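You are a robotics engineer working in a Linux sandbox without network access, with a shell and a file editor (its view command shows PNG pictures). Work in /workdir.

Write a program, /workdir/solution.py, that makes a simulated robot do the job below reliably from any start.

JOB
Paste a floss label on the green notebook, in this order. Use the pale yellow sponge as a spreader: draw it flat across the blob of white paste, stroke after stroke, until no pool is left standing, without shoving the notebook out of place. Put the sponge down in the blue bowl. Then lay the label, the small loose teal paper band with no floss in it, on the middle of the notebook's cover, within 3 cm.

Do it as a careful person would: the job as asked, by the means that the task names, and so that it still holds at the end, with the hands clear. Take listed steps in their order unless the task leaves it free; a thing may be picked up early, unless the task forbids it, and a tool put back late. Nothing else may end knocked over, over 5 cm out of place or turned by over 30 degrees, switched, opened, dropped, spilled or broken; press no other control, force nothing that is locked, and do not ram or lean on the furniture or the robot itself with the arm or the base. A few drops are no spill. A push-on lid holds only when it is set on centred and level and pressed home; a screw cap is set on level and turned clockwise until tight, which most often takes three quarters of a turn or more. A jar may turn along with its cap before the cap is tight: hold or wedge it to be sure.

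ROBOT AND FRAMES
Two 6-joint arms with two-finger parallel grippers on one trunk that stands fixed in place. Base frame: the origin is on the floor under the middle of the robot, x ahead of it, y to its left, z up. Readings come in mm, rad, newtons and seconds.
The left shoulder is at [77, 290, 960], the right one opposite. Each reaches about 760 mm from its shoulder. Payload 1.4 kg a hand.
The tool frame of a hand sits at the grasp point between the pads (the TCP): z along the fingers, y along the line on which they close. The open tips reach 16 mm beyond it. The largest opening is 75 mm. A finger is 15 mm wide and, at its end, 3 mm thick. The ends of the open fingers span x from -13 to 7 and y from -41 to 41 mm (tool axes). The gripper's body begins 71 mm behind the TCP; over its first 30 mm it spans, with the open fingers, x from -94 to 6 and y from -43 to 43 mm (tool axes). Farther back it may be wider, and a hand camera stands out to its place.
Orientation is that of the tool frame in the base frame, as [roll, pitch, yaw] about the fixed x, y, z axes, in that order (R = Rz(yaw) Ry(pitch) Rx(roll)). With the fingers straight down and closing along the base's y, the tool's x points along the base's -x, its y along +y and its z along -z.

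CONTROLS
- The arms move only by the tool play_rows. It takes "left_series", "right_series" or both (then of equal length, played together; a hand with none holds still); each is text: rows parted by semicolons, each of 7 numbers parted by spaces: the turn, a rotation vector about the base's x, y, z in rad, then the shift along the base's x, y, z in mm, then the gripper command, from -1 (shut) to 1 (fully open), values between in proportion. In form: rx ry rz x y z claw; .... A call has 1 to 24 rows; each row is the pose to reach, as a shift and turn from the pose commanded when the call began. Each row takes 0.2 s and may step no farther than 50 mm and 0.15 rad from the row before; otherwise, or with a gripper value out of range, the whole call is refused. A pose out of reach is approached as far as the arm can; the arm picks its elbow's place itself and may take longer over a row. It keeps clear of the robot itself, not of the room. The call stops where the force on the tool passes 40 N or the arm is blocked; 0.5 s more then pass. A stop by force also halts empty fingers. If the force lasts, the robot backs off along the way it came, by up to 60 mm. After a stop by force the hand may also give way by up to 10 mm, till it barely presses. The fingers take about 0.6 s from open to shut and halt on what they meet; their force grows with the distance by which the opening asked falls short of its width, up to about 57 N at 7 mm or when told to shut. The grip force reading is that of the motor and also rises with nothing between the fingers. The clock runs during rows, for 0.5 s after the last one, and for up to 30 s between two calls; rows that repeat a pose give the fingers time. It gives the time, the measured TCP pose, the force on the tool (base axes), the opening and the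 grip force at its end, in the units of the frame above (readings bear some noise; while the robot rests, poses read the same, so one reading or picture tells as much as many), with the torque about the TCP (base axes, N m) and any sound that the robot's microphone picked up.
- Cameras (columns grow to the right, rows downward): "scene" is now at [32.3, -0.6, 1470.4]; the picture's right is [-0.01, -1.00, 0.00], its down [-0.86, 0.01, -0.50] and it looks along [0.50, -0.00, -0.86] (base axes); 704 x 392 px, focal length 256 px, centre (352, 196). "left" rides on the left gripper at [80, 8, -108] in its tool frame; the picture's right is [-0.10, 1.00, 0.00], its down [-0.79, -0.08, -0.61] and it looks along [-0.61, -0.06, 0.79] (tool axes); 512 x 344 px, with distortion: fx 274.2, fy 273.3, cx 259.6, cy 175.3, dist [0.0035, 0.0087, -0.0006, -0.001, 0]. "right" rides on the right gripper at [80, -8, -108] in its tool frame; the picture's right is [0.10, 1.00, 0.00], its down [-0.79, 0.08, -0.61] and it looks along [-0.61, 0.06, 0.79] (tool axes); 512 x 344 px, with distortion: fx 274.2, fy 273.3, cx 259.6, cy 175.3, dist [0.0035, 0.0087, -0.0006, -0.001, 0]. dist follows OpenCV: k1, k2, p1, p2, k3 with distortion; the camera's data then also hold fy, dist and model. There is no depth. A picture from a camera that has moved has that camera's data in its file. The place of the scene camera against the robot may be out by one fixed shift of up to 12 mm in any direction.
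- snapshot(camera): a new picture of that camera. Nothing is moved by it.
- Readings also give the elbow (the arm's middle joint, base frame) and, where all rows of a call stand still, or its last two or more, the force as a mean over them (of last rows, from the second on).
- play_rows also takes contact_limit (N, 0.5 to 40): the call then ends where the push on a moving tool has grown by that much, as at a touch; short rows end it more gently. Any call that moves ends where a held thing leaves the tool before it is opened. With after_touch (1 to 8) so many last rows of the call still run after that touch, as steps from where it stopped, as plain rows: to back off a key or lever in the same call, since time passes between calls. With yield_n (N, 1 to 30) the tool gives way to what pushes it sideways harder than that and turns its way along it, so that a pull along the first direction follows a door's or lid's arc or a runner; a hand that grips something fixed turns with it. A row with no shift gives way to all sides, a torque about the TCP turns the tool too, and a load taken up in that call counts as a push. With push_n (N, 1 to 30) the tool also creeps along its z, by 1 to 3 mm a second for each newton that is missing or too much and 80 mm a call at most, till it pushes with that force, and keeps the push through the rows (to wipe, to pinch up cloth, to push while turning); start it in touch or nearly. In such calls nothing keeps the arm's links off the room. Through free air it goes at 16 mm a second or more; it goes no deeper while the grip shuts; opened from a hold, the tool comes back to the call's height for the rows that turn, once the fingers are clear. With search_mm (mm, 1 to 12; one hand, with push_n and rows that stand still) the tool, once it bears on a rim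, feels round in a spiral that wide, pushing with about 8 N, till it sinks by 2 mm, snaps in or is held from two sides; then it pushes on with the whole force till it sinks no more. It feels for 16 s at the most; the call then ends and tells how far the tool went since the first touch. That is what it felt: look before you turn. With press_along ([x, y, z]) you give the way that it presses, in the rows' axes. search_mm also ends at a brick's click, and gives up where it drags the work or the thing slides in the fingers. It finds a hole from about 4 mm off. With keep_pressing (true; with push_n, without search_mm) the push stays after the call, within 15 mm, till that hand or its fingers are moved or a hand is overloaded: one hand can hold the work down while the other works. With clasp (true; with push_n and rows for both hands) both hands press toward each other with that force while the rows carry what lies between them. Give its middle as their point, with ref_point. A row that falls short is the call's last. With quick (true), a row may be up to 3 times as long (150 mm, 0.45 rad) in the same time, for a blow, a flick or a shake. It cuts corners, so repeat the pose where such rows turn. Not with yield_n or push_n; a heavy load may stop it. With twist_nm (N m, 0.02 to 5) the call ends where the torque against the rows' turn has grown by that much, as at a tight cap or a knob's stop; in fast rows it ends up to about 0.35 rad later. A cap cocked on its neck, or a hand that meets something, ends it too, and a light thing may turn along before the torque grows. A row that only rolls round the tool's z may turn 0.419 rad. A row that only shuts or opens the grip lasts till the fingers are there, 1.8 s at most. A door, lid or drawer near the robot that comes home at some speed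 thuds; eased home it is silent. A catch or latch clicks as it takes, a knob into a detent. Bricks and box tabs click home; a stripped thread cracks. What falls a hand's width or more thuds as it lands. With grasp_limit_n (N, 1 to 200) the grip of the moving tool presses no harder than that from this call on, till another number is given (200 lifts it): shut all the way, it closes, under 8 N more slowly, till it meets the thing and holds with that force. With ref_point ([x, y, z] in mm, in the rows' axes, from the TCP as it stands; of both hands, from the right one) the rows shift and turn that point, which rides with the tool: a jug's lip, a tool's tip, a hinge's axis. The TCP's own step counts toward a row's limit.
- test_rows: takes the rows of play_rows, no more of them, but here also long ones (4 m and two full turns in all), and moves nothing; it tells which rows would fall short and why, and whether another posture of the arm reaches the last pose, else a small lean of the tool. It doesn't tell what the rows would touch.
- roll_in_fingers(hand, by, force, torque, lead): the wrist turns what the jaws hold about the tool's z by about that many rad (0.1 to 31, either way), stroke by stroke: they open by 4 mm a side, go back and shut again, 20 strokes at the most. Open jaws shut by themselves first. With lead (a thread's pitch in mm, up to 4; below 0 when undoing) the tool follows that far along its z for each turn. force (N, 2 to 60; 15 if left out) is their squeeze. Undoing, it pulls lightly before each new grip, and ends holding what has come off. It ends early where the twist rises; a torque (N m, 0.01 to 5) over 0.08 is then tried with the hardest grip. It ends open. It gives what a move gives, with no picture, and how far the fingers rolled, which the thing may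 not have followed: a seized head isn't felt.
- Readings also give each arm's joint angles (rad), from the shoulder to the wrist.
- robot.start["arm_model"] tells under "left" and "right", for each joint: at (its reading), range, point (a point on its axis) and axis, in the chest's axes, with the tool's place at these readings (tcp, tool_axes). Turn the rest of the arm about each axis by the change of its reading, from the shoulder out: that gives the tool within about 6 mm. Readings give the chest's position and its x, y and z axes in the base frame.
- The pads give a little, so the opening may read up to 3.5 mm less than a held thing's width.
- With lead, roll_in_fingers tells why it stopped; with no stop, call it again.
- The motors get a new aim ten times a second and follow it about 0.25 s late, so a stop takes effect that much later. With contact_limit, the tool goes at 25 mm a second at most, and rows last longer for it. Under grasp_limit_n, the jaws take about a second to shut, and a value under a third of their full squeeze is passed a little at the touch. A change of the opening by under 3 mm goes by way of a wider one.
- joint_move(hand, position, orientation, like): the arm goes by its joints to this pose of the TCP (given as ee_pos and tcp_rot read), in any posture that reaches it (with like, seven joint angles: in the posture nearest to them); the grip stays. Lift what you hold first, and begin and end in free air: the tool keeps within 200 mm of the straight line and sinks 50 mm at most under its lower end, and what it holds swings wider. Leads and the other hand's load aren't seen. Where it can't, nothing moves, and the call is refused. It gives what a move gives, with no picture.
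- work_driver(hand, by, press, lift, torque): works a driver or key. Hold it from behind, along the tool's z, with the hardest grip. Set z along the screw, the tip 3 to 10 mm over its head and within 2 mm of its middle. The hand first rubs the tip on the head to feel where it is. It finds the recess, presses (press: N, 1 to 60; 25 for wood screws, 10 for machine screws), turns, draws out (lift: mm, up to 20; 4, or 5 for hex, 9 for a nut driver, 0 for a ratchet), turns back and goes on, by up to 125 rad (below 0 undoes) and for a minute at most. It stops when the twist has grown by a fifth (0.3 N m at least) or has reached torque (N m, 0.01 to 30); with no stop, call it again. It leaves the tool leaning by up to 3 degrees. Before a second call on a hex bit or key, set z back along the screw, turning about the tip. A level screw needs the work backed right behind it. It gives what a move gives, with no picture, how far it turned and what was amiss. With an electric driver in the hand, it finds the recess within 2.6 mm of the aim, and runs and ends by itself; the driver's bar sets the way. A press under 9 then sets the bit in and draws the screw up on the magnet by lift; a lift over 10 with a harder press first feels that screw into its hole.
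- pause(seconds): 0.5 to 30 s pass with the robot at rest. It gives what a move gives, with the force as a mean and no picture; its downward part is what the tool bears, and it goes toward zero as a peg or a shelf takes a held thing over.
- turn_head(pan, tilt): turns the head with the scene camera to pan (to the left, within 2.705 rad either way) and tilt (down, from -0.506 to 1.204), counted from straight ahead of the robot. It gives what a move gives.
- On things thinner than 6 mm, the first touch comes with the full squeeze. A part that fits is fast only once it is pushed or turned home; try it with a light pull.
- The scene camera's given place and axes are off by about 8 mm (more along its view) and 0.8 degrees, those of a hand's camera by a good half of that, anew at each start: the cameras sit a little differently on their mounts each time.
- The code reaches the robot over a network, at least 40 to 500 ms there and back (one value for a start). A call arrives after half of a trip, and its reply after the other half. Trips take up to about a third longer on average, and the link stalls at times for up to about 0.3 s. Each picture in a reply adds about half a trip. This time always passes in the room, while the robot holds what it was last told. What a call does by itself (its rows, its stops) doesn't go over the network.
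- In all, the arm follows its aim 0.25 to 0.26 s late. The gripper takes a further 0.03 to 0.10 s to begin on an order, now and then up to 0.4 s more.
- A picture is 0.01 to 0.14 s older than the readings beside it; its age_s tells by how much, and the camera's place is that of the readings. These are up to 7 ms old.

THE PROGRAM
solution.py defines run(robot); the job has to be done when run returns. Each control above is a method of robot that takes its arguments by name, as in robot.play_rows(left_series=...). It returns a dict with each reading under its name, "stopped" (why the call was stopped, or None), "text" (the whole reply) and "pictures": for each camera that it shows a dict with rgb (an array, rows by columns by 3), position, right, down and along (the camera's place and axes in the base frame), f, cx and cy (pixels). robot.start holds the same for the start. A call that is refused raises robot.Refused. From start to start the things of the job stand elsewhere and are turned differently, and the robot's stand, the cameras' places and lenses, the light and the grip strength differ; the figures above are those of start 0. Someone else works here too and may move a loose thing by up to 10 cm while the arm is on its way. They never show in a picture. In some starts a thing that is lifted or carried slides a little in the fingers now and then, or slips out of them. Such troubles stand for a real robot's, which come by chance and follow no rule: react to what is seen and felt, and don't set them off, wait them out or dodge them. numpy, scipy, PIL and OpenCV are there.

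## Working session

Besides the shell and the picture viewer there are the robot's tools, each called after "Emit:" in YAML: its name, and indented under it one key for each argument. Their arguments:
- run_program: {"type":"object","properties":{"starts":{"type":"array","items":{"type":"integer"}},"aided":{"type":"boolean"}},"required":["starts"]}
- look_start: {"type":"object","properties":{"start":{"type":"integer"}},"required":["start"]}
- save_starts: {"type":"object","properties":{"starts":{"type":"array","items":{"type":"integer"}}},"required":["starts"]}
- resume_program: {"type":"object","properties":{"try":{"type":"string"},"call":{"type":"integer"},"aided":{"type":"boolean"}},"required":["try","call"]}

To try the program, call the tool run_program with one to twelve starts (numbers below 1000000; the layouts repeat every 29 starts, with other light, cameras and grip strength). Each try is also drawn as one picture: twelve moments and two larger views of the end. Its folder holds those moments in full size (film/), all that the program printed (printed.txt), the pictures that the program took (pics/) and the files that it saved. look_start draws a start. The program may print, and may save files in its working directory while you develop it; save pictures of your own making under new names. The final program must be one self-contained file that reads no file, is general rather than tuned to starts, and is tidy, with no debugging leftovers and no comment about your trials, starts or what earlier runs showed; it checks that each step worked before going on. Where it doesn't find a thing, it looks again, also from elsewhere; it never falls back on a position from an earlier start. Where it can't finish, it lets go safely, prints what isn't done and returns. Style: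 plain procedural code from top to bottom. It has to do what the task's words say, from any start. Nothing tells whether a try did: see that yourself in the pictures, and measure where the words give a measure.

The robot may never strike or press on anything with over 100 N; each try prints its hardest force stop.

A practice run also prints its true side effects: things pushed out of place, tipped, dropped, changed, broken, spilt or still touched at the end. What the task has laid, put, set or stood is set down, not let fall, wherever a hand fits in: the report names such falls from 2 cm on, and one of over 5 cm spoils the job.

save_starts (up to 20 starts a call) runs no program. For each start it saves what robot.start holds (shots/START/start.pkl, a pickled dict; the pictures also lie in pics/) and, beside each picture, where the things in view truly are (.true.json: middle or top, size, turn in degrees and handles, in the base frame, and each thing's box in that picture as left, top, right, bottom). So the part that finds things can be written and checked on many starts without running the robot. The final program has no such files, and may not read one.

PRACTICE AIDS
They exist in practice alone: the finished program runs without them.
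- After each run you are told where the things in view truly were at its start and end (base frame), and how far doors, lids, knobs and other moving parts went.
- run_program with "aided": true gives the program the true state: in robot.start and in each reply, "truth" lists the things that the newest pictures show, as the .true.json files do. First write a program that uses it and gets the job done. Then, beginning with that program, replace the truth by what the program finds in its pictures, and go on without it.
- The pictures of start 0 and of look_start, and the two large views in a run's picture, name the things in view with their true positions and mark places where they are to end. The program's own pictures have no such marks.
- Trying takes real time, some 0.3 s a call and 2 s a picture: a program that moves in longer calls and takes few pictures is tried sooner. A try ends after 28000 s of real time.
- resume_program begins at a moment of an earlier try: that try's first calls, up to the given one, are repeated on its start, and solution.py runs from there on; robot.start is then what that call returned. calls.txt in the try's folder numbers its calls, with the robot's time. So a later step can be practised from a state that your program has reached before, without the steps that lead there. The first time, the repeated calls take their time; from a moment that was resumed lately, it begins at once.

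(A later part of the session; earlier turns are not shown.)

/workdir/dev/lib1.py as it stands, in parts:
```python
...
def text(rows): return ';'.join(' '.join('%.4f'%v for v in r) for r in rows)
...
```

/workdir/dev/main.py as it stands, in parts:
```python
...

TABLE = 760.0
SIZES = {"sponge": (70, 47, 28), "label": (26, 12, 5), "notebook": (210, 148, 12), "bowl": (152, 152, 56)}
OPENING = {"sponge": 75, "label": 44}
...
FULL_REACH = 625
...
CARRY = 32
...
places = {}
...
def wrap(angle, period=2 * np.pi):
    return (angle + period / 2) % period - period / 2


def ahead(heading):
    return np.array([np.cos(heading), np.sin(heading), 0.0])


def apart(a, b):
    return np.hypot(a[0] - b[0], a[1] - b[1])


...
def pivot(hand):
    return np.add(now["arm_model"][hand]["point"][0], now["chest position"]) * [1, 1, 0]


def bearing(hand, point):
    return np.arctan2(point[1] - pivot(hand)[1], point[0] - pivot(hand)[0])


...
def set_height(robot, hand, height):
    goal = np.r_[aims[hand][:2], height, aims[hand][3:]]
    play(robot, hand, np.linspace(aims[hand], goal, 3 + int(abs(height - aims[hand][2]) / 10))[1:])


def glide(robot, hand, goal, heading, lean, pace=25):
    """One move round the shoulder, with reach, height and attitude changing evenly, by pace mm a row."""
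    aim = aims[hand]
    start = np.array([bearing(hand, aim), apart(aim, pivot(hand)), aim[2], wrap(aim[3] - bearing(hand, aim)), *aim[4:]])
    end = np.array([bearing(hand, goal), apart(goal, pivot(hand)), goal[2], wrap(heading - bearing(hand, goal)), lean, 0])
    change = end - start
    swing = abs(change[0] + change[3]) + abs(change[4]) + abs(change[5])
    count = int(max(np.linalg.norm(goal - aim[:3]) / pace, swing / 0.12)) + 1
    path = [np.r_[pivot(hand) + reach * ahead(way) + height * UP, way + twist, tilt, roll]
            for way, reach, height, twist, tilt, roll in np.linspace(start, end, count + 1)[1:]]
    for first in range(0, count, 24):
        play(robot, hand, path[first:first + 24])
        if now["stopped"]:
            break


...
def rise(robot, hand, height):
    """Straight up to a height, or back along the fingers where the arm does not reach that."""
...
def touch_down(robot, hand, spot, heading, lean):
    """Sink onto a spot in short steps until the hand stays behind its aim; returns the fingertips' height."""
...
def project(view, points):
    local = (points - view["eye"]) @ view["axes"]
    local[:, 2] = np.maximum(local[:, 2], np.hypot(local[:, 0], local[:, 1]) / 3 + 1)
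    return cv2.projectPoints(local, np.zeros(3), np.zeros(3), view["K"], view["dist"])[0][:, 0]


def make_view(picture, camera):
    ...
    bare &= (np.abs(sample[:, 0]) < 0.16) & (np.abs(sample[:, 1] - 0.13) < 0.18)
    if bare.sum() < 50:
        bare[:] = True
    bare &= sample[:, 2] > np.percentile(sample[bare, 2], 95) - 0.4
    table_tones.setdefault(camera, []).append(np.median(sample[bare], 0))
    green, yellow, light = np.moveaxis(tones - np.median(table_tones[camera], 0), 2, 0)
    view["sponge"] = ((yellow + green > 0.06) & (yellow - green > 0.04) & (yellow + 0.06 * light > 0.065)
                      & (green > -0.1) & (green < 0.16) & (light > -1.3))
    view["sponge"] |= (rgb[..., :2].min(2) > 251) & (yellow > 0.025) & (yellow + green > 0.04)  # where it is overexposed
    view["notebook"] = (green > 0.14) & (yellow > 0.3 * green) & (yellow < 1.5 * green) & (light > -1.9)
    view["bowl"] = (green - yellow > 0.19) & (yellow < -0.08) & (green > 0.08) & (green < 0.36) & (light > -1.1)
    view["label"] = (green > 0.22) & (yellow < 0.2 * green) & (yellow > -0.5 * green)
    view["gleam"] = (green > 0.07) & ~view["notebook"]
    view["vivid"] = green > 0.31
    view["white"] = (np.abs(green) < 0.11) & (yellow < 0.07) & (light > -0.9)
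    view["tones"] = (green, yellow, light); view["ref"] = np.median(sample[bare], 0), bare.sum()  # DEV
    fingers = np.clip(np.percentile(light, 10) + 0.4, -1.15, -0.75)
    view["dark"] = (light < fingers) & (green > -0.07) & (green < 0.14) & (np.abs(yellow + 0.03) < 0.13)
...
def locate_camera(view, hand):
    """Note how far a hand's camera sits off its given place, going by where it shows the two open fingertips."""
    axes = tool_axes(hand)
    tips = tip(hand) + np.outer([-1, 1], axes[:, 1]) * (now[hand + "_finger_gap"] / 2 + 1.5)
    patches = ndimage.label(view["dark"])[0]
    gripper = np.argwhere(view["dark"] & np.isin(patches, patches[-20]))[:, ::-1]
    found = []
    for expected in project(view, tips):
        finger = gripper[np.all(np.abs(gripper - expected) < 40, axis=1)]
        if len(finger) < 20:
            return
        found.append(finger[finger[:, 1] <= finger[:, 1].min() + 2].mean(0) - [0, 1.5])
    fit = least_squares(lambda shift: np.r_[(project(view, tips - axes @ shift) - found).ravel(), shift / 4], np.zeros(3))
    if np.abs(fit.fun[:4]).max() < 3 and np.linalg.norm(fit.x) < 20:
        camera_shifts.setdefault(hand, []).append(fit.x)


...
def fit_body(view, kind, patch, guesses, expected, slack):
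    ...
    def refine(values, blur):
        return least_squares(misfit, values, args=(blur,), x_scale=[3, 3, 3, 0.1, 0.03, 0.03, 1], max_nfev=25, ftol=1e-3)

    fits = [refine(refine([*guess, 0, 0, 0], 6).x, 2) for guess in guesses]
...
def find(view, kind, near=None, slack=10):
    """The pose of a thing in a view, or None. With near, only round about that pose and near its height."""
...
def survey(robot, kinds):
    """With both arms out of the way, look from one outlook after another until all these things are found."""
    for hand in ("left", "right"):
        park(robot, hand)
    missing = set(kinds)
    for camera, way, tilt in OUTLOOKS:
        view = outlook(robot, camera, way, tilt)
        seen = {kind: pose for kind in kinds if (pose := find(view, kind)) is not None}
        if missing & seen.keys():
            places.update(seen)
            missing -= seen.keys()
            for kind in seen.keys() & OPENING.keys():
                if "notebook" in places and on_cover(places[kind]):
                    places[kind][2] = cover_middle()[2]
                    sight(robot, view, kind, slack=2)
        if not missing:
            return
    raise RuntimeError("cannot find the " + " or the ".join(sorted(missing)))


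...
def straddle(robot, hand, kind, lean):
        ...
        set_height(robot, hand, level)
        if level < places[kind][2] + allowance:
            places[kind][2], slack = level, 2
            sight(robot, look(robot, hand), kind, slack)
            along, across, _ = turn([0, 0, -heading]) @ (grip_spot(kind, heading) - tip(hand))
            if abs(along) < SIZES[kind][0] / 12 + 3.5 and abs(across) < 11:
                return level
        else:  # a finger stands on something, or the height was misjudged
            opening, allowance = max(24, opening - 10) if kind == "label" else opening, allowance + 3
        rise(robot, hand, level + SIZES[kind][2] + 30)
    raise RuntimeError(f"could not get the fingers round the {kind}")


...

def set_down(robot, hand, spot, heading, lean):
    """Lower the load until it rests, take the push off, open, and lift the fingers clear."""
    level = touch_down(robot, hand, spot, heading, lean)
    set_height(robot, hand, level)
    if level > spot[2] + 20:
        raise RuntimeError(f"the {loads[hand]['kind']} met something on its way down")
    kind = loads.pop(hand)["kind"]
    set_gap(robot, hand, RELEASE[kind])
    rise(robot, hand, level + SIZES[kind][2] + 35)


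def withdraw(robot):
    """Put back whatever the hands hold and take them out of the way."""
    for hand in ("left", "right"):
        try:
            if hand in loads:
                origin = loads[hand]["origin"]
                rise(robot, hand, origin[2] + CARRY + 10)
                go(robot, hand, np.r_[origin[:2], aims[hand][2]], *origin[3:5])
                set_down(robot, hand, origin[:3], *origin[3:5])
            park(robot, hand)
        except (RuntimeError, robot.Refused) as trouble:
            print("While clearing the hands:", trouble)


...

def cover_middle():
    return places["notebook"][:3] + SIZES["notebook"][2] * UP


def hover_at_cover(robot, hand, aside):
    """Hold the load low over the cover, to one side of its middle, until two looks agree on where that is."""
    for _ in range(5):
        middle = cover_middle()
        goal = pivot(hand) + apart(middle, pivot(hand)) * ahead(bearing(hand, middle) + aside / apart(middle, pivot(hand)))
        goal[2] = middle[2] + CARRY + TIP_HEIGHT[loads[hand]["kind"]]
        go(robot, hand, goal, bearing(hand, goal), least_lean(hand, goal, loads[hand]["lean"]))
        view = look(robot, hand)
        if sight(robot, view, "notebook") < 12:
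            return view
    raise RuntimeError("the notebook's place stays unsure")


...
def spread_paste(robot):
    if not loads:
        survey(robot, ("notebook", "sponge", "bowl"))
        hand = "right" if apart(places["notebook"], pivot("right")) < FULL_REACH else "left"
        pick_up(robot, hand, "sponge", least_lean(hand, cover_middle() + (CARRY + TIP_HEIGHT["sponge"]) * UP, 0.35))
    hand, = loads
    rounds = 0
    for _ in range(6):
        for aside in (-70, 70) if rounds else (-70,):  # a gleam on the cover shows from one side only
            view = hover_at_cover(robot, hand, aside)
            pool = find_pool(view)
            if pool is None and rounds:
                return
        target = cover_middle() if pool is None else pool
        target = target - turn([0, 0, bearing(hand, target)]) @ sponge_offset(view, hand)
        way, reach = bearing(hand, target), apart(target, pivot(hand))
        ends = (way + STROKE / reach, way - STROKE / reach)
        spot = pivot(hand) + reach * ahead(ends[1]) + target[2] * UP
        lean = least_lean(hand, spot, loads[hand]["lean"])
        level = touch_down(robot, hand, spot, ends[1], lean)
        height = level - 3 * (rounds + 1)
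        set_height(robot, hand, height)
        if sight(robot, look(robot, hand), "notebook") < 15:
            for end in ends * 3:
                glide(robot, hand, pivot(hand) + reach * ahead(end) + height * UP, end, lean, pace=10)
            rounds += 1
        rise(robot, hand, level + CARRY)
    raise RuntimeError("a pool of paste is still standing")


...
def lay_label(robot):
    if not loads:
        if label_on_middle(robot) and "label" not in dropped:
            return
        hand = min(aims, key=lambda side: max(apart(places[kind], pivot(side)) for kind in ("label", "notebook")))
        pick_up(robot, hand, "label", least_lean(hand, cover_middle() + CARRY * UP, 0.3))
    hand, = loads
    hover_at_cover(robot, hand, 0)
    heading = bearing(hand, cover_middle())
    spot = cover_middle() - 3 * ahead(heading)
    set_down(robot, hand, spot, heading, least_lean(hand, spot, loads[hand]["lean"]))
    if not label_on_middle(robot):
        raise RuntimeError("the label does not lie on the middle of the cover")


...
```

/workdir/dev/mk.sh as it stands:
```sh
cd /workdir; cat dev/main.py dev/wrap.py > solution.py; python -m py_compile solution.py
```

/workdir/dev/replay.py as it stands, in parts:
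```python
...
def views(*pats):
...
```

```bash
cd /workdir; grep -v '# DEV' dev/main.py > solution.py; ls; ls shots | head -60 | tr '\n' ' '; ls runs | tail -30 | tr '\n' ' '; echo; f=$(ls shots/0/pics/*scene*.true.json shots/0/*scene*.true.json 2>/dev/null | head -1); echo $f; head -c 1200 $f; cat dev/wrap.py
```

```text
__pycache__
dev
pics
runs
shots
solution.py
start0
tab.py
0 1 10 100 101 102 103 104 105 106 107 108 109 11 110 111 112 113 114 115 116 117 118 119 12 13 14 15 16 17 18 19 2 20 21 22 23 24 25 26 27 28 3 4 5 6 7 8 9 019_start28 020_start13 020_start15 020_start18 020_start19 020_start21 020_start23 020_start24 020_start25 020_start27 022_start11 022_start14 022_start26 022_start27 023_start0 023_start1 023_start3 023_start4 023_start5 023_start8 023_start9 024_start13 024_start15 024_start18 024_start21 025_start0 025_start2 025_start20 025_start24 025_start9 
shots/0/pics/000_scene.true.json
{"time_s": 0.0, "things": [{"name": "dabbing sponge", "centre": [485.0, -141.0, 774.0], "corners": [[525.0, -153.0, 770.0], [511.0, -108.0, 779.0], [444.0, -130.0, 778.0], [458.0, -174.0, 769.0]], "top_z": 788.0, "box": [378, 170, 402, 197]}, {"name": "water bowl", "top": [563.0, -369.0, 765.0], "size": [73.0, 73.0], "yaw": 86.0}, {"name": "pattern notebook", "centre": [540.0, 50.0, 766.0], "size": [155.0, 210.0, 13.0], "yaw": 0.0, "tilt": 0, "foot_top_z": [760.0, 773.0], "box": [298, 151, 364, 190]}, {"name": "water bowl", "centre": [563.0, -369.0, 788.0], "size": [156.0, 152.0, 56.0], "yaw": 86.0, "tilt": 0, "foot_top_z": [760.0, 816.0], "box": [435, 139, 484, 179]}]}

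# ---- development logging ----
import pickle, sys, traceback
np.set_printoptions(suppress=True, linewidth=200, precision=1)
LOG = []
OUT = open('out.txt', 'w', buffering=1)
TRUE = {}
NAMES = {'sponge': 'dabbing sponge', 'label': 'empty skein band', 'notebook': 'pattern notebook', 'bowl': 'water bowl'}
def say(*a): print(*a, file=OUT)
class Spy:
    def __init__(s, r): s.r = r; s.start = r.start; s.Refused = r.Refused; LOG.append(('start', dict(r.start)))
    def __getattr__(s, name):
        def call(**kw):
            who = '<'.join(f.name for f in traceback.extract_stack()[-2:-7:-1] if f.name not in ('play', '_play', 'run', '_run', 'w', 'glide', '<module>'))[:40]
            r = getattr(s.r, name)(**kw)
            LOG.append((who, dict(r, state={k: v for k, v in now.items() if k not in ('pictures', 'truth', 'text')}, shifts={k: list(v) for k, v in camera_shifts.items()}, places={k: v.copy() for k, v in places.items()}) if name == 'snapshot' else dict(r, kw=kw, call=name)))
            for t in r.get('truth') or []:
                if 'centre' in t: TRUE[t['name']] = t
            if name == 'play_rows':
                h = 'left' if 'left_series' in kw else 'right'
                R = Rotation.from_euler('xyz', r[h + '_tcp_rot']).as_matrix()
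                say(f"{len(LOG)-1:3} t{r['t']:.0f} {h[0]} {who:32}", r[h + '_ee_pos'] + R @ TIP, np.degrees(Rotation.from_matrix(R @ FLIP).as_euler('ZYX')).round(), 'lag', (r[h + '_ee_pos'] + R @ TIP - _END[0][:3]).round().astype(int), 'q', r[h + '_joint angles'][3], 'Fz', r[h + '_wrist_force'][2], 'g', r[h + '_finger_gap'], r[h + '_gripper_force'], r['stopped'] or '')
            else: say(f"{len(LOG)-1:3} {name} {kw} {who}")
            return r
        return call
def spy(name, show):
    f = globals()[name]
    def w(*a, **k):
        r = f(*a, **k); say('      ', name, show(a, r)); return r
    globals()[name] = w
def _pose(a, r):
    t = TRUE.get(NAMES[a[1]])
    return f"{a[1]} {None if r is None else np.r_[r[:3], np.degrees(r[3:])]} m {np.round(_M, 2).tolist()}" + (f" true {t['centre']} {t.get('yaw')}" if t else '') + (_M.clear() or '')
_M = []
_fit = fit_body
def fit_body(*a):
    r = _fit(*a); _M.append(r[1]); return r
spy('find', _pose); spy('find_pool', lambda a, r: r); spy('sponge_offset', lambda a, r: r)
spy('locate_camera', lambda a, r: np.array(camera_shifts.get(a[1], [])).round(1).tolist()); spy('grip_attitude', lambda a, r: np.degrees(r))
_END = [None]
_play = play
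def play(robot, hand, path, **o):
    _END[0] = path[-1]; _play(robot, hand, path, **o)
_run = run
def run(robot):
    try: _run(Spy(robot))
    finally: pickle.dump(LOG, open('log.pkl', 'wb'))
```

```bash
cd /workdir; cat dev/t11.py; python - <<'E'
import json,glob,numpy as np
for s in range(29):
    T={}
    for f in glob.glob(f'shots/{s}/pics/*.true.json'):
        for t in json.load(open(f))['things']:
            if 'centre' in t: T[t['name']]=t['centre']
    def d(n):
        if n not in T: return '   -   '
        c=T[n]; return f"{np.hypot(c[0]-77,c[1]-290):4.0f}/{np.hypot(c[0]-77,c[1]+290):4.0f}"
    print(s,'sp',d('dabbing sponge'),'bowl',d('water bowl'),'nb',d('pattern notebook'),'lab',d('empty skein band'))
E
```

```text
import sys,glob,pickle; sys.path.insert(0,'dev')
import numpy as np
np.set_printoptions(suppress=True,linewidth=200,precision=1)
for f in sorted(glob.glob(f'runs/{sys.argv[1]}/log.pkl')):
    L=pickle.load(open(f,'rb')); last=None; o=[]; li=0
    for i,(tag,r) in enumerate(L):
        t=[x for x in r.get('truth') or [] if x['name']=='pattern notebook' and 'centre' in x]
        if not t: continue
        p=np.r_[t[0]['centre'][:2],t[0]['yaw']]
        if last is None: o.append(f'{p}')
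        elif np.abs(p-last).max()>1.5: o.append(f'[{li}-{i} {tag[:14]}] {p-last}')
        last=p; li=i
    fz=[r['right_wrist_force'] for tag,r in L if tag.startswith('stroke')]
    print(f.split('/')[1],' '.join(o),'| Fz',[x[2] for x in fz][:8])
0 sp  593/ 434 bowl  819/ 492 nb  522/ 574 lab    -   
1 sp  608/ 366 bowl  817/ 451 nb  477/ 549 lab  391/ 823
2 sp  531/ 375 bowl  847/ 520 nb  522/ 574 lab  344/ 704
3 sp  612/ 402 bowl  839/ 442 nb  502/ 493 lab  430/ 766
4 sp  494/ 375 bowl  692/ 325 nb  410/ 533 lab  454/ 749
5 sp  563/ 321 bowl  759/ 378 nb  487/ 491 lab  310/ 600
6 sp  581/ 458 bowl  716/ 373 nb  524/ 571 lab  332/ 599
7 sp  540/ 372 bowl  780/ 402 nb  435/ 497 lab  343/ 584
8 sp  498/ 357 bowl  712/ 294 nb  435/ 497 lab  257/ 737
9 sp  501/ 337 bowl  763/ 364 nb  478/ 535 lab  389/ 719
10 sp  578/ 283 bowl  750/ 301 nb  465/ 465 lab  441/ 634
11 sp  546/ 256 bowl  759/ 346 nb  435/ 497 lab  232/ 560
12 sp  509/ 337 bowl  742/ 360 nb  435/ 497 lab  428/ 802
13 sp  517/ 283 bowl  695/ 316 nb  435/ 497 lab  413/ 818
14 sp  644/ 457 bowl  809/ 445 nb  546/ 546 lab  528/ 663
15 sp  502/ 400 bowl  691/ 332 nb  410/ 533 lab  260/ 613
16 sp  659/ 401 bowl  844/ 503 nb  522/ 574 lab  341/ 701
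17 sp  543/ 382 bowl  758/ 436 nb  522/ 574 lab  328/ 593
18 sp  494/ 340 bowl  772/ 428 nb  478/ 535 lab  367/ 730
19 sp  586/ 345 bowl  742/ 399 nb  505/ 505 lab  480/ 711
20 sp  527/ 437 bowl  758/ 411 nb  455/ 568 lab  407/ 720
21 sp  474/ 297 bowl  676/ 301 nb  435/ 497 lab  362/ 743
22 sp  617/ 330 bowl  789/ 391 nb  505/ 505 lab  449/ 727
23 sp  546/ 398 bowl  696/ 315 nb  487/ 508 lab  500/ 784
24 sp  589/ 387 bowl  800/ 475 nb  478/ 535 lab  320/ 613
25 sp  573/ 353 bowl  715/ 333 nb  435/ 497 lab  360/ 750
26 sp  531/ 322 bowl  658/ 266 nb  427/ 481 lab  453/ 752
27 sp  621/ 345 bowl  812/ 436 nb  478/ 535 lab  340/ 744
28 sp  460/ 311 bowl  616/ 317 nb  402/ 539 lab  264/ 590
```

```bash
cd /workdir; cp dev/main.py dev/main_v5.py; python - <<'E'
p='dev/main.py'
s=open(p).read()
def rep(a,b):
    global s
    assert s.count(a)==1,(s.count(a),a)
    s=s.replace(a,b)
rep('''def set_down(robot, hand, spot, heading, lean):
    """Lower the load until it rests, take the push off, open, and lift the fingers clear."""
    level = touch_down(robot, hand, spot, heading, lean)
    set_height(robot, hand, level)
    if level > spot[2] + 20:
        raise''','''def set_down(robot, hand, spot, heading, lean, leeway=20):
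    """Lower the load until it rests, take the push off, open, and lift the fingers clear."""
    level = touch_down(robot, hand, spot, heading, lean)
    set_height(robot, hand, level)
    if level > spot[2] + leeway:
        rise(robot, hand, level + CARRY)
        raise''')
rep('''    for hand in ("left", "right"):
        try:
            if hand in loads:''','''    for hand in HANDS * 2:  # the second round makes up for a move that fails in the first
        try:
            if hand in loads:''')
rep('''set_down(robot, hand, origin[:3], *origin[3:5])''','''set_down(robot, hand, origin[:3], *origin[3:5], leeway=np.inf)''')
rep('''level - 3 * (rounds + 1)''','''level - 3 * min(rounds + 1, 3)''')
rep('''            opening, allowance = max(24, opening - 10) if kind == "label" else opening, allowance + 3
''','''            allowance += 3
            if kind == "label":
                opening = max(24, opening - 10)
''')
rep('''TABLE = 760.0
''','''HANDS = ("left", "right")
TABLE = 760.0
''')
s=s.replace('for hand in ("left", "right"):','for hand in HANDS:')
rep('''    start = np.array([bearing(hand, aim), apart(aim, pivot(hand)), aim[2], wrap(aim[3] - bearing(hand, aim)), *aim[4:]])
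    end = np.array([bearing(hand, goal), apart(goal, pivot(hand)), goal[2], wrap(heading - bearing(hand, goal)), lean, 0])
''','''    start, end = (np.r_[bearing(hand, p), apart(p, pivot(hand)), p[2], wrap(p[3] - bearing(hand, p)), p[4:]]
                  for p in (aim, np.r_[goal, heading, lean, 0]))
''')
rep('''    view["sponge"] |= (rgb[..., :2].min(2) > 251) & (yellow > 0.025) & (yellow + green > 0.04)  # where it is overexposed
''','''    overexposed = rgb[..., :2].min(2) > 251
    view["sponge"] |= overexposed & (yellow > 0.025) & (yellow + green > 0.04)
''')
rep('''    fit = least_squares(lambda shift: np.r_[(project(view, tips - axes @ shift) - found).ravel(), shift / 4], np.zeros(3))
''','''    fit = least_squares(lambda shift: np.r_[(project(view, tips - axes @ shift) - found).ravel(), shift / 4],
                        np.zeros(3))
''')
rep('''        return least_squares(misfit, values, args=(blur,), x_scale=[3, 3, 3, 0.1, 0.03, 0.03, 1], max_nfev=25, ftol=1e-3)
''','''        scales = [3, 3, 3, 0.1, 0.03, 0.03, 1]
        return least_squares(misfit, values, args=(blur,), x_scale=scales, max_nfev=25, ftol=1e-3)
''')
rep('''        goal = pivot(hand) + apart(middle, pivot(hand)) * ahead(bearing(hand, middle) + aside / apart(middle, pivot(hand)))
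''','''        reach = apart(middle, pivot(hand))
        goal = pivot(hand) + reach * ahead(bearing(hand, middle) + aside / reach)
''')
rep('''def cover_middle():''','''def nearer_hand(*kinds):
    return min(HANDS, key=lambda hand: max(apart(places[kind], pivot(hand)) for kind in kinds))


def cover_middle():''')
rep('''        hand = "right" if apart(places["notebook"], pivot("right")) < FULL_REACH else "left"
''','''        hand = nearer_hand("sponge", "bowl")
        if apart(places["notebook"], pivot(hand)) > FULL_REACH:
            hand = nearer_hand("sponge", "notebook")
''')
rep('''    hand = "right"
    if hand not in loads:''','''    hand = nearer_hand("bowl")
    if hand not in loads:''')
rep('''        hand = min(aims, key=lambda side: max(apart(places[kind], pivot(side)) for kind in ("label", "notebook")))
''','''        hand = nearer_hand("label", "notebook")
''')
open(p,'w').write(s)
E
awk 'length>120{print FILENAME": "FNR": "length}' dev/main.py; python -m pyflakes dev/main.py 2>&1 | head; grep -n "BENDS\|dropped\|FULL_REACH" dev/main.py
```

```text
python3.13: No module named pyflakes
28:BENDS = (0.9, 0.45)
30:FULL_REACH = 625
39:dropped = set()
109:def reachable(hand, point, heading, lean, bend=BENDS[0]):
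130:    options = [(tilt, BENDS[0]) for tilt in np.arange(lean, MAX_LEAN, 0.03)] + [(MAX_LEAN, BENDS[1])]
150:        dropped.add(kind)
465:               for bend in BENDS for skew in np.radians([0, 10, -10, 20, -20, 30, -30, 40, -40])
513:    dropped.discard(kind)
593:        if apart(places["notebook"], pivot(hand)) > FULL_REACH:
630:        if sponge_in_bowl(robot) and "sponge" not in dropped:
661:        if label_on_middle(robot) and "label" not in dropped:
675:    for memory in (now, places, loads, dropped, table_tones, camera_shifts):
```

```bash
cd /workdir; sh dev/mk.sh
```

```text
(no output)
```

Emit:
run_program:
  starts: [200,201,202,203,204,205,206,207,208,209]

```text
start 200: the program ran to its end; ended at 165 s after 124 calls; force stops 0; side effects: none; picture: runs/026_start200/film.png
truly, at the start (base frame, mm): dabbing sponge middle [369.0, -154.0, 774.0]; water bowl top [342.0, -312.0, 765.0], turned -93.0 degrees; empty skein band middle [530.0, 310.0, 763.0], turned 106.0 degrees; pattern notebook middle [425.0, 42.0, 766.0], turned 180.0 degrees; water bowl middle [342.0, -312.0, 788.0], turned -93.0 degrees; floss cone middle [615.0, -320.0, 824.0], turned -90.0 degrees; practice hoop middle [640.0, -148.0, 765.0], turned -70.0 degrees
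truly, at the end (base frame, mm): dabbing sponge middle [348.0, -308.0, 779.0]; water bowl top [342.0, -312.0, 765.0], turned -93.0 degrees; empty skein band middle [420.0, 35.0, 776.0], turned 119.0 degrees; pattern notebook middle [425.0, 42.0, 766.0], turned 180.0 degrees; water bowl middle [342.0, -312.0, 788.0], turned -93.0 degrees; winder crank middle [584.0, -530.0, 823.0], turned to 0.0 degrees (shut 0.0, open 360.0); winder chuck middle [615.0, -430.0, 806.0], turned to 0.0 degrees (shut 0.0, open 360.0); floss cone middle [615.0, -320.0, 824.0], turned -90.0 degrees
truly, parts that move: winder crank turns from 0 (shut) to 360 (open) degrees: 0 at the start, 0 to 0 on the way, 0 at the end; winder chuck turns from 0 (shut) to 360 (open) degrees: 0 at the start, 0 to 0 on the way, 0 at the end; practice hoop screw turns from -360 (shut) to 0 (open) degrees: 0 at the start, 0 to 0 on the way, 0 at the end; hoop thumb screw turns from -360 (shut) to 360 (open) degrees: -0 at the start, -0 to -0 on the way, -0 at the end
Done: the label lies 7 mm from the middle of the cover.

start 201: the program ran to its end; ended at 152 s after 105 calls; force stops 0; side effects: none; picture: runs/026_start201/film.png
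truly, at the start (base frame, mm): dabbing sponge middle [417.0, -230.0, 774.0]; water bowl top [498.0, -404.0, 765.0], turned -125.0 degrees; empty skein band middle [406.0, 377.0, 763.0], turned 123.0 degrees; pattern notebook middle [490.0, 50.0, 766.0], turned 0.0 degrees; water bowl middle [498.0, -404.0, 788.0], turned -125.0 degrees; winder crank middle [634.0, -530.0, 823.0], turned to 0.0 degrees (shut 0.0, open 360.0)
truly, at the end (base frame, mm): dabbing sponge middle [503.0, -403.0, 779.0]; water bowl top [498.0, -404.0, 765.0], turned -125.0 degrees; empty skein band middle [492.0, 49.0, 776.0], turned 130.0 degrees; pattern notebook middle [490.0, 50.0, 766.0], turned 0.0 degrees; water bowl middle [498.0, -404.0, 788.0], turned -125.0 degrees; winder crank middle [634.0, -530.0, 823.0], turned to 0.0 degrees (shut 0.0, open 360.0)
truly, parts that move: winder crank turns from 0 (shut) to 360 (open) degrees: 0 at the start, 0 to 0 on the way, 0 at the end; winder chuck turns from 0 (shut) to 360 (open) degrees: 0 at the start, 0 to 0 on the way, 0 at the end; practice hoop screw turns from -360 (shut) to 0 (open) degrees: 0 at the start, 0 to 0 on the way, 0 at the end
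Done: the label lies 3 mm from the middle of the cover.

start 202: the program ran to its end; ended at 261 s after 173 calls; force stops 0; side effects: none; picture: runs/026_start202/film.png
truly, at the start (base frame, mm): dabbing sponge middle [323.0, -99.0, 774.0]; water bowl top [390.0, -240.0, 765.0], turned -94.0 degrees; empty skein band middle [336.0, 240.0, 763.0], turned -12.0 degrees; pattern notebook middle [437.0, 111.0, 766.0], turned -82.0 degrees; water bowl middle [390.0, -240.0, 788.0], turned -94.0 degrees; floss cone middle [615.0, -270.0, 824.0], turned -90.0 degrees; practice hoop middle [640.0, -98.0, 765.0], turned -70.0 degrees; winder chuck middle [615.0, -380.0, 806.0], turned to 0.0 degrees (shut 0.0, open 360.0)
truly, at the end (base frame, mm): dabbing sponge middle [394.0, -245.0, 779.0]; water bowl top [390.0, -240.0, 765.0], turned -94.0 degrees; empty skein band middle [445.0, 113.0, 776.0], turned -7.0 degrees; pattern notebook middle [437.0, 111.0, 766.0], turned -82.0 degrees; water bowl middle [390.0, -240.0, 788.0], turned -94.0 degrees; winder crank middle [584.0, -480.0, 823.0], turned to 0.0 degrees (shut 0.0, open 360.0); winder chuck middle [615.0, -380.0, 806.0], turned to 0.0 degrees (shut 0.0, open 360.0)
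truly, parts that move: winder chuck turns from 0 (shut) to 360 (open) degrees: 0 at the start, 0 to 0 on the way, 0 at the end; winder crank turns from 0 (shut) to 360 (open) degrees: 0 at the start, 0 to 0 on the way, 0 at the end; hoop thumb screw turns from -360 (shut) to 360 (open) degrees: -0 at the start, -0 to -0 on the way, -0 at the end
Trying to lay the label on the cover: the label slipped out of the fingers
Trying to lay the label on the cover: the label slipped out of the fingers
Trying to lay the label on the cover: the label slipped out of the fingers
Done: the label lies 13 mm from the middle of the cover.

start 203: the program ran to its end; ended at 184 s after 116 calls; force stops 0; side effects: none; picture: runs/026_start203/film.png
truly, at the start (base frame, mm): dabbing sponge middle [485.0, -141.0, 774.0]; water bowl top [563.0, -369.0, 765.0], turned 86.0 degrees; empty skein band middle [451.0, 246.0, 763.0], turned 25.0 degrees; pattern notebook middle [540.0, 50.0, 766.0], turned 0.0 degrees; water bowl middle [563.0, -369.0, 788.0], turned 86.0 degrees
truly, at the end (base frame, mm): dabbing sponge middle [569.0, -370.0, 779.0]; water bowl top [563.0, -369.0, 765.0], turned 86.0 degrees; empty skein band middle [548.0, 50.0, 776.0], turned -43.0 degrees; pattern notebook middle [540.0, 50.0, 766.0], turned 0.0 degrees; water bowl middle [563.0, -369.0, 788.0], turned 86.0 degrees
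truly, parts that move: winder chuck turns from 0 (shut) to 360 (open) degrees: 0 at the start, 0 to 0 on the way, 0 at the end; winder crank turns from 0 (shut) to 360 (open) degrees: 0 at the start, 0 to 0 on the way, 0 at the end; hoop thumb screw turns from -360 (shut) to 360 (open) degrees: -0 at the start, -0 to -0 on the way, -0 at the end
Done: the label lies 10 mm from the middle of the cover.

start 204: the program ran to its end; ended at 135 s after 101 calls; force stops 0; side effects: none; picture: runs/026_start204/film.png
truly, at the start (base frame, mm): dabbing sponge middle [432.0, -203.0, 774.0]; water bowl top [514.0, -400.0, 765.0], turned -155.0 degrees; empty skein band middle [432.0, 453.0, 763.0], turned 115.0 degrees; pattern notebook middle [497.0, 63.0, 766.0], turned -97.0 degrees; water bowl middle [514.0, -400.0, 788.0], turned -155.0 degrees; winder crank middle [634.0, -530.0, 823.0], turned to 0.0 degrees (shut 0.0, open 360.0); winder chuck middle [665.0, -430.0, 806.0], turned to 0.0 degrees (shut 0.0, open 360.0)
truly, at the end (base frame, mm): dabbing sponge middle [518.0, -401.0, 779.0]; water bowl top [514.0, -400.0, 765.0], turned -155.0 degrees; empty skein band middle [492.0, 59.0, 776.0], turned 135.0 degrees; pattern notebook middle [497.0, 63.0, 766.0], turned -97.0 degrees; water bowl middle [514.0, -400.0, 788.0], turned -155.0 degrees; winder crank middle [634.0, -530.0, 823.0], turned to 0.0 degrees (shut 0.0, open 360.0)
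truly, parts that move: winder crank turns from 0 (shut) to 360 (open) degrees: 0 at the start, 0 to 0 on the way, 0 at the end; winder chuck turns from 0 (shut) to 360 (open) degrees: 0 at the start, 0 to 0 on the way, 0 at the end
Done: the label lies 2 mm from the middle of the cover.

start 205: the program ran to its end; ended at 195 s after 126 calls; force stops 0; side effects: none; picture: runs/026_start205/film.png
truly, at the start (base frame, mm): dabbing sponge middle [412.0, -122.0, 774.0]; water bowl top [588.0, -386.0, 765.0], turned -98.0 degrees; empty skein band middle [419.0, 325.0, 763.0], turned 45.0 degrees; pattern notebook middle [540.0, 50.0, 766.0], turned 0.0 degrees; water bowl middle [588.0, -386.0, 788.0], turned -98.0 degrees
truly, at the end (base frame, mm): dabbing sponge middle [595.0, -385.0, 779.0]; water bowl top [588.0, -386.0, 765.0], turned -98.0 degrees; empty skein band middle [545.0, 47.0, 776.0], turned -48.0 degrees; pattern notebook middle [540.0, 50.0, 766.0], turned 0.0 degrees; water bowl middle [588.0, -386.0, 788.0], turned -98.0 degrees
truly, parts that move: winder chuck turns from 0 (shut) to 360 (open) degrees: 0 at the start, 0 to 0 on the way, 0 at the end; practice hoop screw turns from -360 (shut) to 0 (open) degrees: 0 at the start, 0 to 0 on the way, 0 at the end; winder crank turns from 0 (shut) to 360 (open) degrees: 0 at the start, 0 to 0 on the way, 0 at the end
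Trying to lay the label on the cover: the label slipped out of the fingers
Done: the label lies 7 mm from the middle of the cover.

start 206: the program ran to its end; ended at 149 s after 104 calls; force stops 0; side effects: none; picture: runs/026_start206/film.png
truly, at the start (base frame, mm): dabbing sponge middle [465.0, -183.0, 774.0]; water bowl top [494.0, -438.0, 765.0], turned -54.0 degrees; empty skein band middle [503.0, 347.0, 763.0], turned 106.0 degrees; pattern notebook middle [481.0, -8.0, 766.0], turned 175.0 degrees; water bowl middle [494.0, -438.0, 788.0], turned -54.0 degrees; floss cone middle [665.0, -370.0, 824.0], turned -90.0 degrees; practice hoop middle [690.0, -198.0, 765.0], turned -70.0 degrees; winder chuck middle [665.0, -480.0, 806.0], turned to 0.0 degrees (shut 0.0, open 360.0)
truly, at the end (base frame, mm): dabbing sponge middle [498.0, -440.0, 779.0]; water bowl top [494.0, -438.0, 765.0], turned -54.0 degrees; empty skein band middle [476.0, -14.0, 776.0], turned 121.0 degrees; pattern notebook middle [481.0, -8.0, 766.0], turned 175.0 degrees; water bowl middle [494.0, -438.0, 788.0], turned -54.0 degrees; winder crank middle [634.0, -580.0, 823.0], turned to 0.0 degrees (shut 0.0, open 360.0)
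truly, parts that move: winder chuck turns from 0 (shut) to 360 (open) degrees: 0 at the start, 0 to 0 on the way, 0 at the end; winder crank turns from 0 (shut) to 360 (open) degrees: 0 at the start, 0 to 0 on the way, 0 at the end; practice hoop screw turns from -360 (shut) to 0 (open) degrees: 0 at the start, 0 to 0 on the way, 0 at the end
Done: the label lies 7 mm from the middle of the cover.

start 207: the program ran to its end; ended at 134 s after 104 calls; force stops 0; side effects: none; picture: runs/026_start207/film.png
truly, at the start (base frame, mm): dabbing sponge middle [394.0, -89.0, 774.0]; water bowl top [400.0, -322.0, 765.0], turned 159.0 degrees; pattern notebook middle [440.0, 100.0, 766.0], turned 0.0 degrees; water bowl middle [400.0, -322.0, 788.0], turned 159.0 degrees; winder crank middle [584.0, -480.0, 823.0], turned to 0.0 degrees (shut 0.0, open 360.0); winder chuck middle [615.0, -380.0, 806.0], turned to 0.0 degrees (shut 0.0, open 360.0); floss cone middle [615.0, -270.0, 824.0], turned -90.0 degrees
truly, at the end (base frame, mm): dabbing sponge middle [405.0, -323.0, 779.0]; water bowl top [400.0, -322.0, 765.0], turned 159.0 degrees; empty skein band middle [440.0, 100.0, 776.0], turned 132.0 degrees; pattern notebook middle [440.0, 100.0, 766.0], turned 0.0 degrees; water bowl middle [400.0, -322.0, 788.0], turned 159.0 degrees; winder crank middle [584.0, -480.0, 823.0], turned to 0.0 degrees (shut 0.0, open 360.0); winder chuck middle [615.0, -380.0, 806.0], turned to 0.0 degrees (shut 0.0, open 360.0)
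truly, parts that move: winder crank turns from 0 (shut) to 360 (open) degrees: 0 at the start, 0 to 0 on the way, 0 at the end; winder chuck turns from 0 (shut) to 360 (open) degrees: 0 at the start, 0 to 0 on the way, 0 at the end; hoop thumb screw turns from -360 (shut) to 360 (open) degrees: -0 at the start, -0 to -0 on the way, -0 at the end
Done: the label lies 2 mm from the middle of the cover.

start 208: the program ran to its end; ended at 168 s after 103 calls; force stops 0; side effects: none; picture: runs/026_start208/film.png
truly, at the start (base frame, mm): dabbing sponge middle [380.0, -185.0, 774.0]; water bowl top [446.0, -373.0, 765.0], turned -50.0 degrees; empty skein band middle [381.0, 227.0, 763.0], turned 103.0 degrees; pattern notebook middle [471.0, 3.0, 766.0], turned 172.0 degrees; water bowl middle [446.0, -373.0, 788.0], turned -50.0 degrees; floss cone middle [665.0, -370.0, 824.0], turned -90.0 degrees; practice hoop middle [690.0, -198.0, 765.0], turned -70.0 degrees; winder chuck middle [665.0, -480.0, 806.0], turned to 0.0 degrees (shut 0.0, open 360.0)
truly, at the end (base frame, mm): dabbing sponge middle [452.0, -372.0, 779.0]; water bowl top [446.0, -373.0, 765.0], turned -50.0 degrees; empty skein band middle [468.0, 2.0, 776.0], turned 125.0 degrees; pattern notebook middle [471.0, 3.0, 766.0], turned 172.0 degrees; water bowl middle [446.0, -373.0, 788.0], turned -50.0 degrees; winder crank middle [634.0, -580.0, 823.0], turned to 0.0 degrees (shut 0.0, open 360.0)
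truly, parts that move: winder chuck turns from 0 (shut) to 360 (open) degrees: 0 at the start, 0 to 0 on the way, 0 at the end; winder crank turns from 0 (shut) to 360 (open) degrees: 0 at the start, 0 to 0 on the way, 0 at the end; practice hoop screw turns from -360 (shut) to 0 (open) degrees: 0 at the start, 0 to 0 on the way, 0 at the end
Done: the label lies 3 mm from the middle of the cover.

start 209: the program ran to its end; ended at 155 s after 114 calls; force stops 0; side effects: none; picture: runs/026_start209/film.png
truly, at the start (base frame, mm): dabbing sponge middle [498.0, -110.0, 774.0]; water bowl top [449.0, -322.0, 765.0], turned -107.0 degrees; empty skein band middle [400.0, 214.0, 763.0], turned 21.0 degrees; pattern notebook middle [540.0, 45.0, 766.0], turned 2.0 degrees; water bowl middle [449.0, -322.0, 788.0], turned -107.0 degrees
truly, at the end (base frame, mm): dabbing sponge middle [455.0, -321.0, 779.0]; water bowl top [449.0, -322.0, 765.0], turned -107.0 degrees; empty skein band middle [548.0, 45.0, 776.0], turned -46.0 degrees; pattern notebook middle [540.0, 45.0, 766.0], turned 2.0 degrees; water bowl middle [449.0, -322.0, 788.0], turned -107.0 degrees
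truly, parts that move: winder chuck turns from 0 (shut) to 360 (open) degrees: 0 at the start, 0 to 0 on the way, 0 at the end; winder crank turns from 0 (shut) to 360 (open) degrees: 0 at the start, 0 to 0 on the way, 0 at the end
Done: the label lies 9 mm from the middle of the cover.
```

View /workdir/runs/026_start202/film.png

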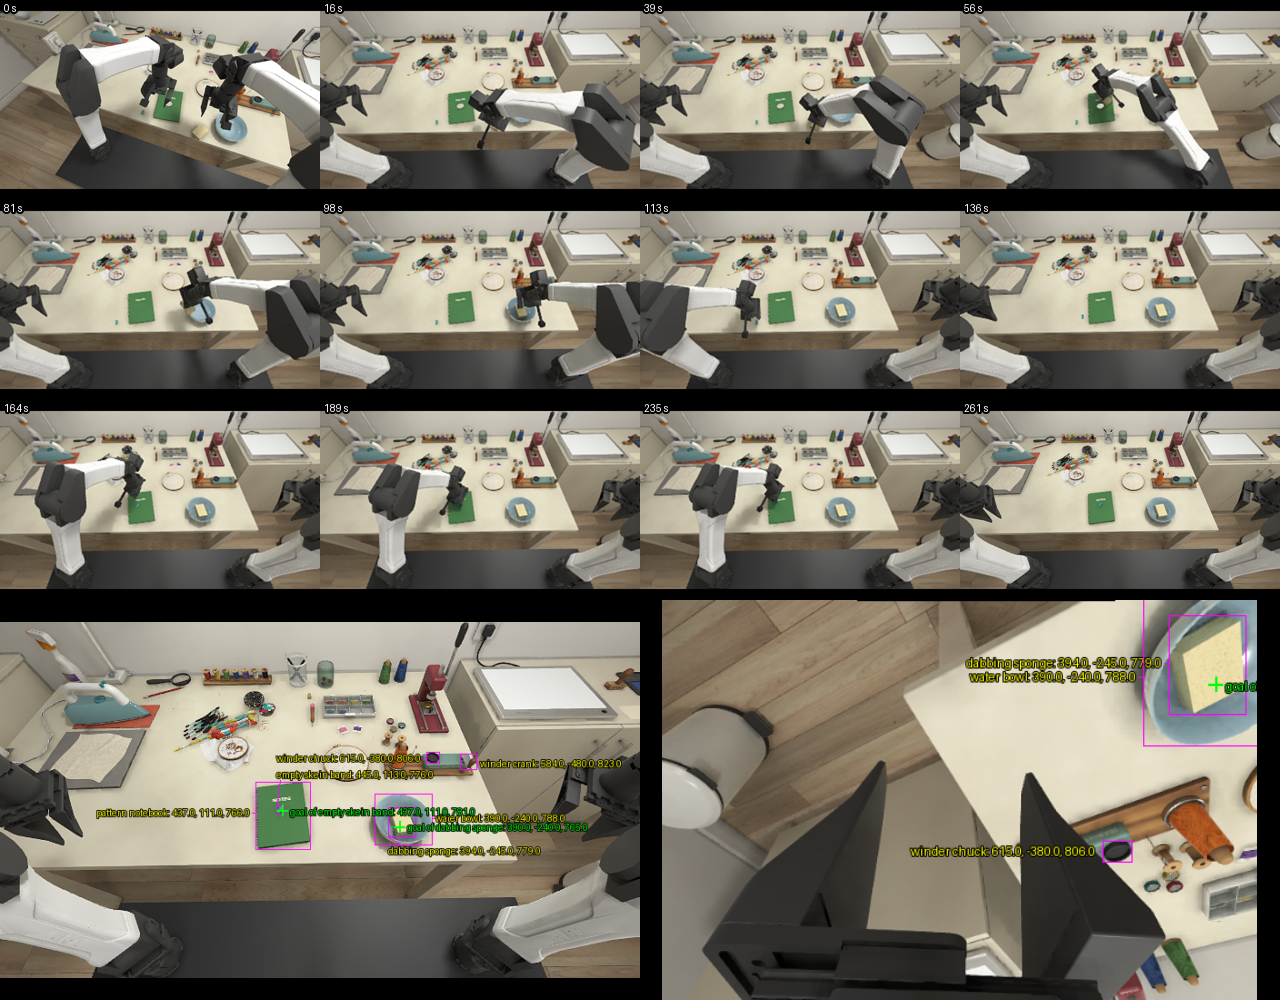

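```bash
cd /workdir; ls runs/026_start202 runs/026_start202/film; ls runs/026_start202/pics | head -50 | tr '\n' ' '; ls dev; cat dev/replay.py; cat dev/t35.py
```

```text
runs/026_start202:
calls.txt
film
film.png
log.pkl
out.txt
pics
printed.txt
solution.py

runs/026_start202/film:
00_0s.png
01_16s.png
02_39s.png
03_56s.png
04_81s.png
05_98s.png
06_113s.png
07_136s.png
08_164s.png
09_189s.png
10_235s.png
11_261s.png
000_left.json 000_left.png 000_right.json 000_right.png 000_scene.json 000_scene.png 005_scene.json 005_scene.png 008_right.json 008_right.png 010_right.json 010_right.png 021_right.json 021_right.png 034_right.json 034_right.png 036_right.json 036_right.png 046_right.json 046_right.png 058_right.json 058_right.png 062_right.json 062_right.png 064_right.json 064_right.png 083_scene.json 083_scene.png 085_scene.json 085_scene.png 087_left.json 087_left.png 090_left.json 090_left.png 099_left.json 099_left.png 110_scene.json 110_scene.png 112_left.json 112_left.png 114_left.json 114_left.png 123_left.json 123_left.png 134_scene.json 134_scene.png 136_left.json 136_left.png 138_left.json 138_left.png am1.py
data.py
e1.py
e10.py
e11.py
e2.py
e3.py
e4.py
e5.py
e6.py
e7.py
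e8.py
e9.py
kin.py
lib0.py
lib1.py
lm.py
main.py
main_v2.py
main_v3.py
main_v4.py
main_v5.py
mk.sh
mont.py
o.sh
replay.py
t1.py
t10.py
t11.py
t12.py
t13.py
t14.py
t15.py
t16.py
t17.py
t18.py
t19.py
t2.py
t20.py
t21.py
t22.py
t23.py
t24.py
t25.py
t26.py
t27.py
t28.py
t29.py
t3.py
t30.py
t31.py
t32.py
t33.py
t34.py
t35.py
t4.py
t5.py
t6.py
t7.py
t8.py
t9.py
v1.py
vis0.py
wrap.py
import sys,glob,pickle; sys.path.insert(0,'/workdir/dev')
from main import *
np.set_printoptions(suppress=True,linewidth=200,precision=1)
def views(*pats):
    for f in sorted(sum((glob.glob(f'/workdir/runs/{p}/log.pkl') for p in pats),[])):
        L=pickle.load(open(f,'rb')); table_tones.clear(); now.update(L[0][1]); T={}
        for c in ('left','right'):
            if c in L[0][1]['pictures']: make_view(L[0][1]['pictures'][c],c)
        for i,(tag,r) in enumerate(L):
            for t in r.get('truth') or []:
                if 'centre' in t: T[t['name']]=t
            if 'state' not in r: continue
            c=list(r['pictures'])[0]; now.update(r['state']); places.clear(); places.update(r['places'])
            v=make_view(r['pictures'][c],c); v['rgb']=r['pictures'][c]['rgb']
            if c in r['shifts']: v['eye']+=tool_axes(c)@np.median(r['shifts'][c],0)
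            yield f.split('/')[-2],i,tag,c,v,T
from replay import *
for f in sorted(sum((glob.glob(f'/workdir/runs/{p}/log.pkl') for p in sys.argv[1:]),[])):
    L=pickle.load(open(f,'rb')); S=[]; slips=[]; ok=[]
    prev=None
    for i,(tag,r) in enumerate(L):
        if r.get('call')!='play_rows': continue
        now.update({k:v for k,v in r.items() if k!='pictures'})
        T={t['name']:t for t in r.get('truth') or [] if 'centre' in t}
        if 'right_series' in r['kw'] and 25<r['right_finger_gap']<50 and 'dabbing sponge' in T and tip('right')[2]>795:
            S.append(round(T['dabbing sponge']['centre'][2]-tip('right')[2]))
        if 'left_series' in r['kw']:
            if r['stopped'] and 'held' in r['stopped']: slips.append((prev['left_gripper_force'],r['stopped'][11:17]))
            elif 'hover' in tag and 'rise' in ptag: ok.append(r['left_gripper_force'])
        prev=r; ptag=tag
    print(f.split('/')[-2],'sponge',S,'slips',slips,'ok',ok)
```

```bash
cd /workdir; cat > dev/t36.py <<'E'
from replay import *
from PIL import Image, ImageDraw
rows={}
for run,i,tag,c,v,T in views(*sys.argv[1:]):
    if 'hover' not in tag: continue
    nb=find(v,'notebook',places['notebook'])
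    if nb is None: nb=places['notebook']
    g=np.mgrid[60:-60:-0.8,60:-60:-0.8].reshape(2,-1).T
    p=np.c_[g+nb[:2],np.full(len(g),nb[2]+12)]
    uv=project(v,p).astype(np.float32).reshape(150,150,2)
    im=cv2.remap(v['rgb'],uv[...,0],uv[...,1],cv2.INTER_LINEAR)
    rows.setdefault(run,[]).append((tag,im))
runs=list(rows); W=6 if len(runs)>10 else 5
out=Image.new('RGB',(150*len(runs[:W*2]) if False else 150*W,150*2*((len(runs)+W-1)//W)))
d=ImageDraw.Draw(out)
for k,r in enumerate(runs):
    sp=[im for tag,im in rows[r] if 'spread' in tag]
    x,y=150*(k%W),300*(k//W)
    out.paste(Image.fromarray(sp[0]),(x,y)); out.paste(Image.fromarray(sp[-1]),(x,y+150))
    d.text((x+2,y+2),r+f' n{len(sp)}',fill=(255,255,0))
out=out.resize((out.width*3//2,out.height*3//2),Image.LANCZOS); out.save('pics/h.png')
E
python dev/t36.py '026*'
```

```text
(no output)
```

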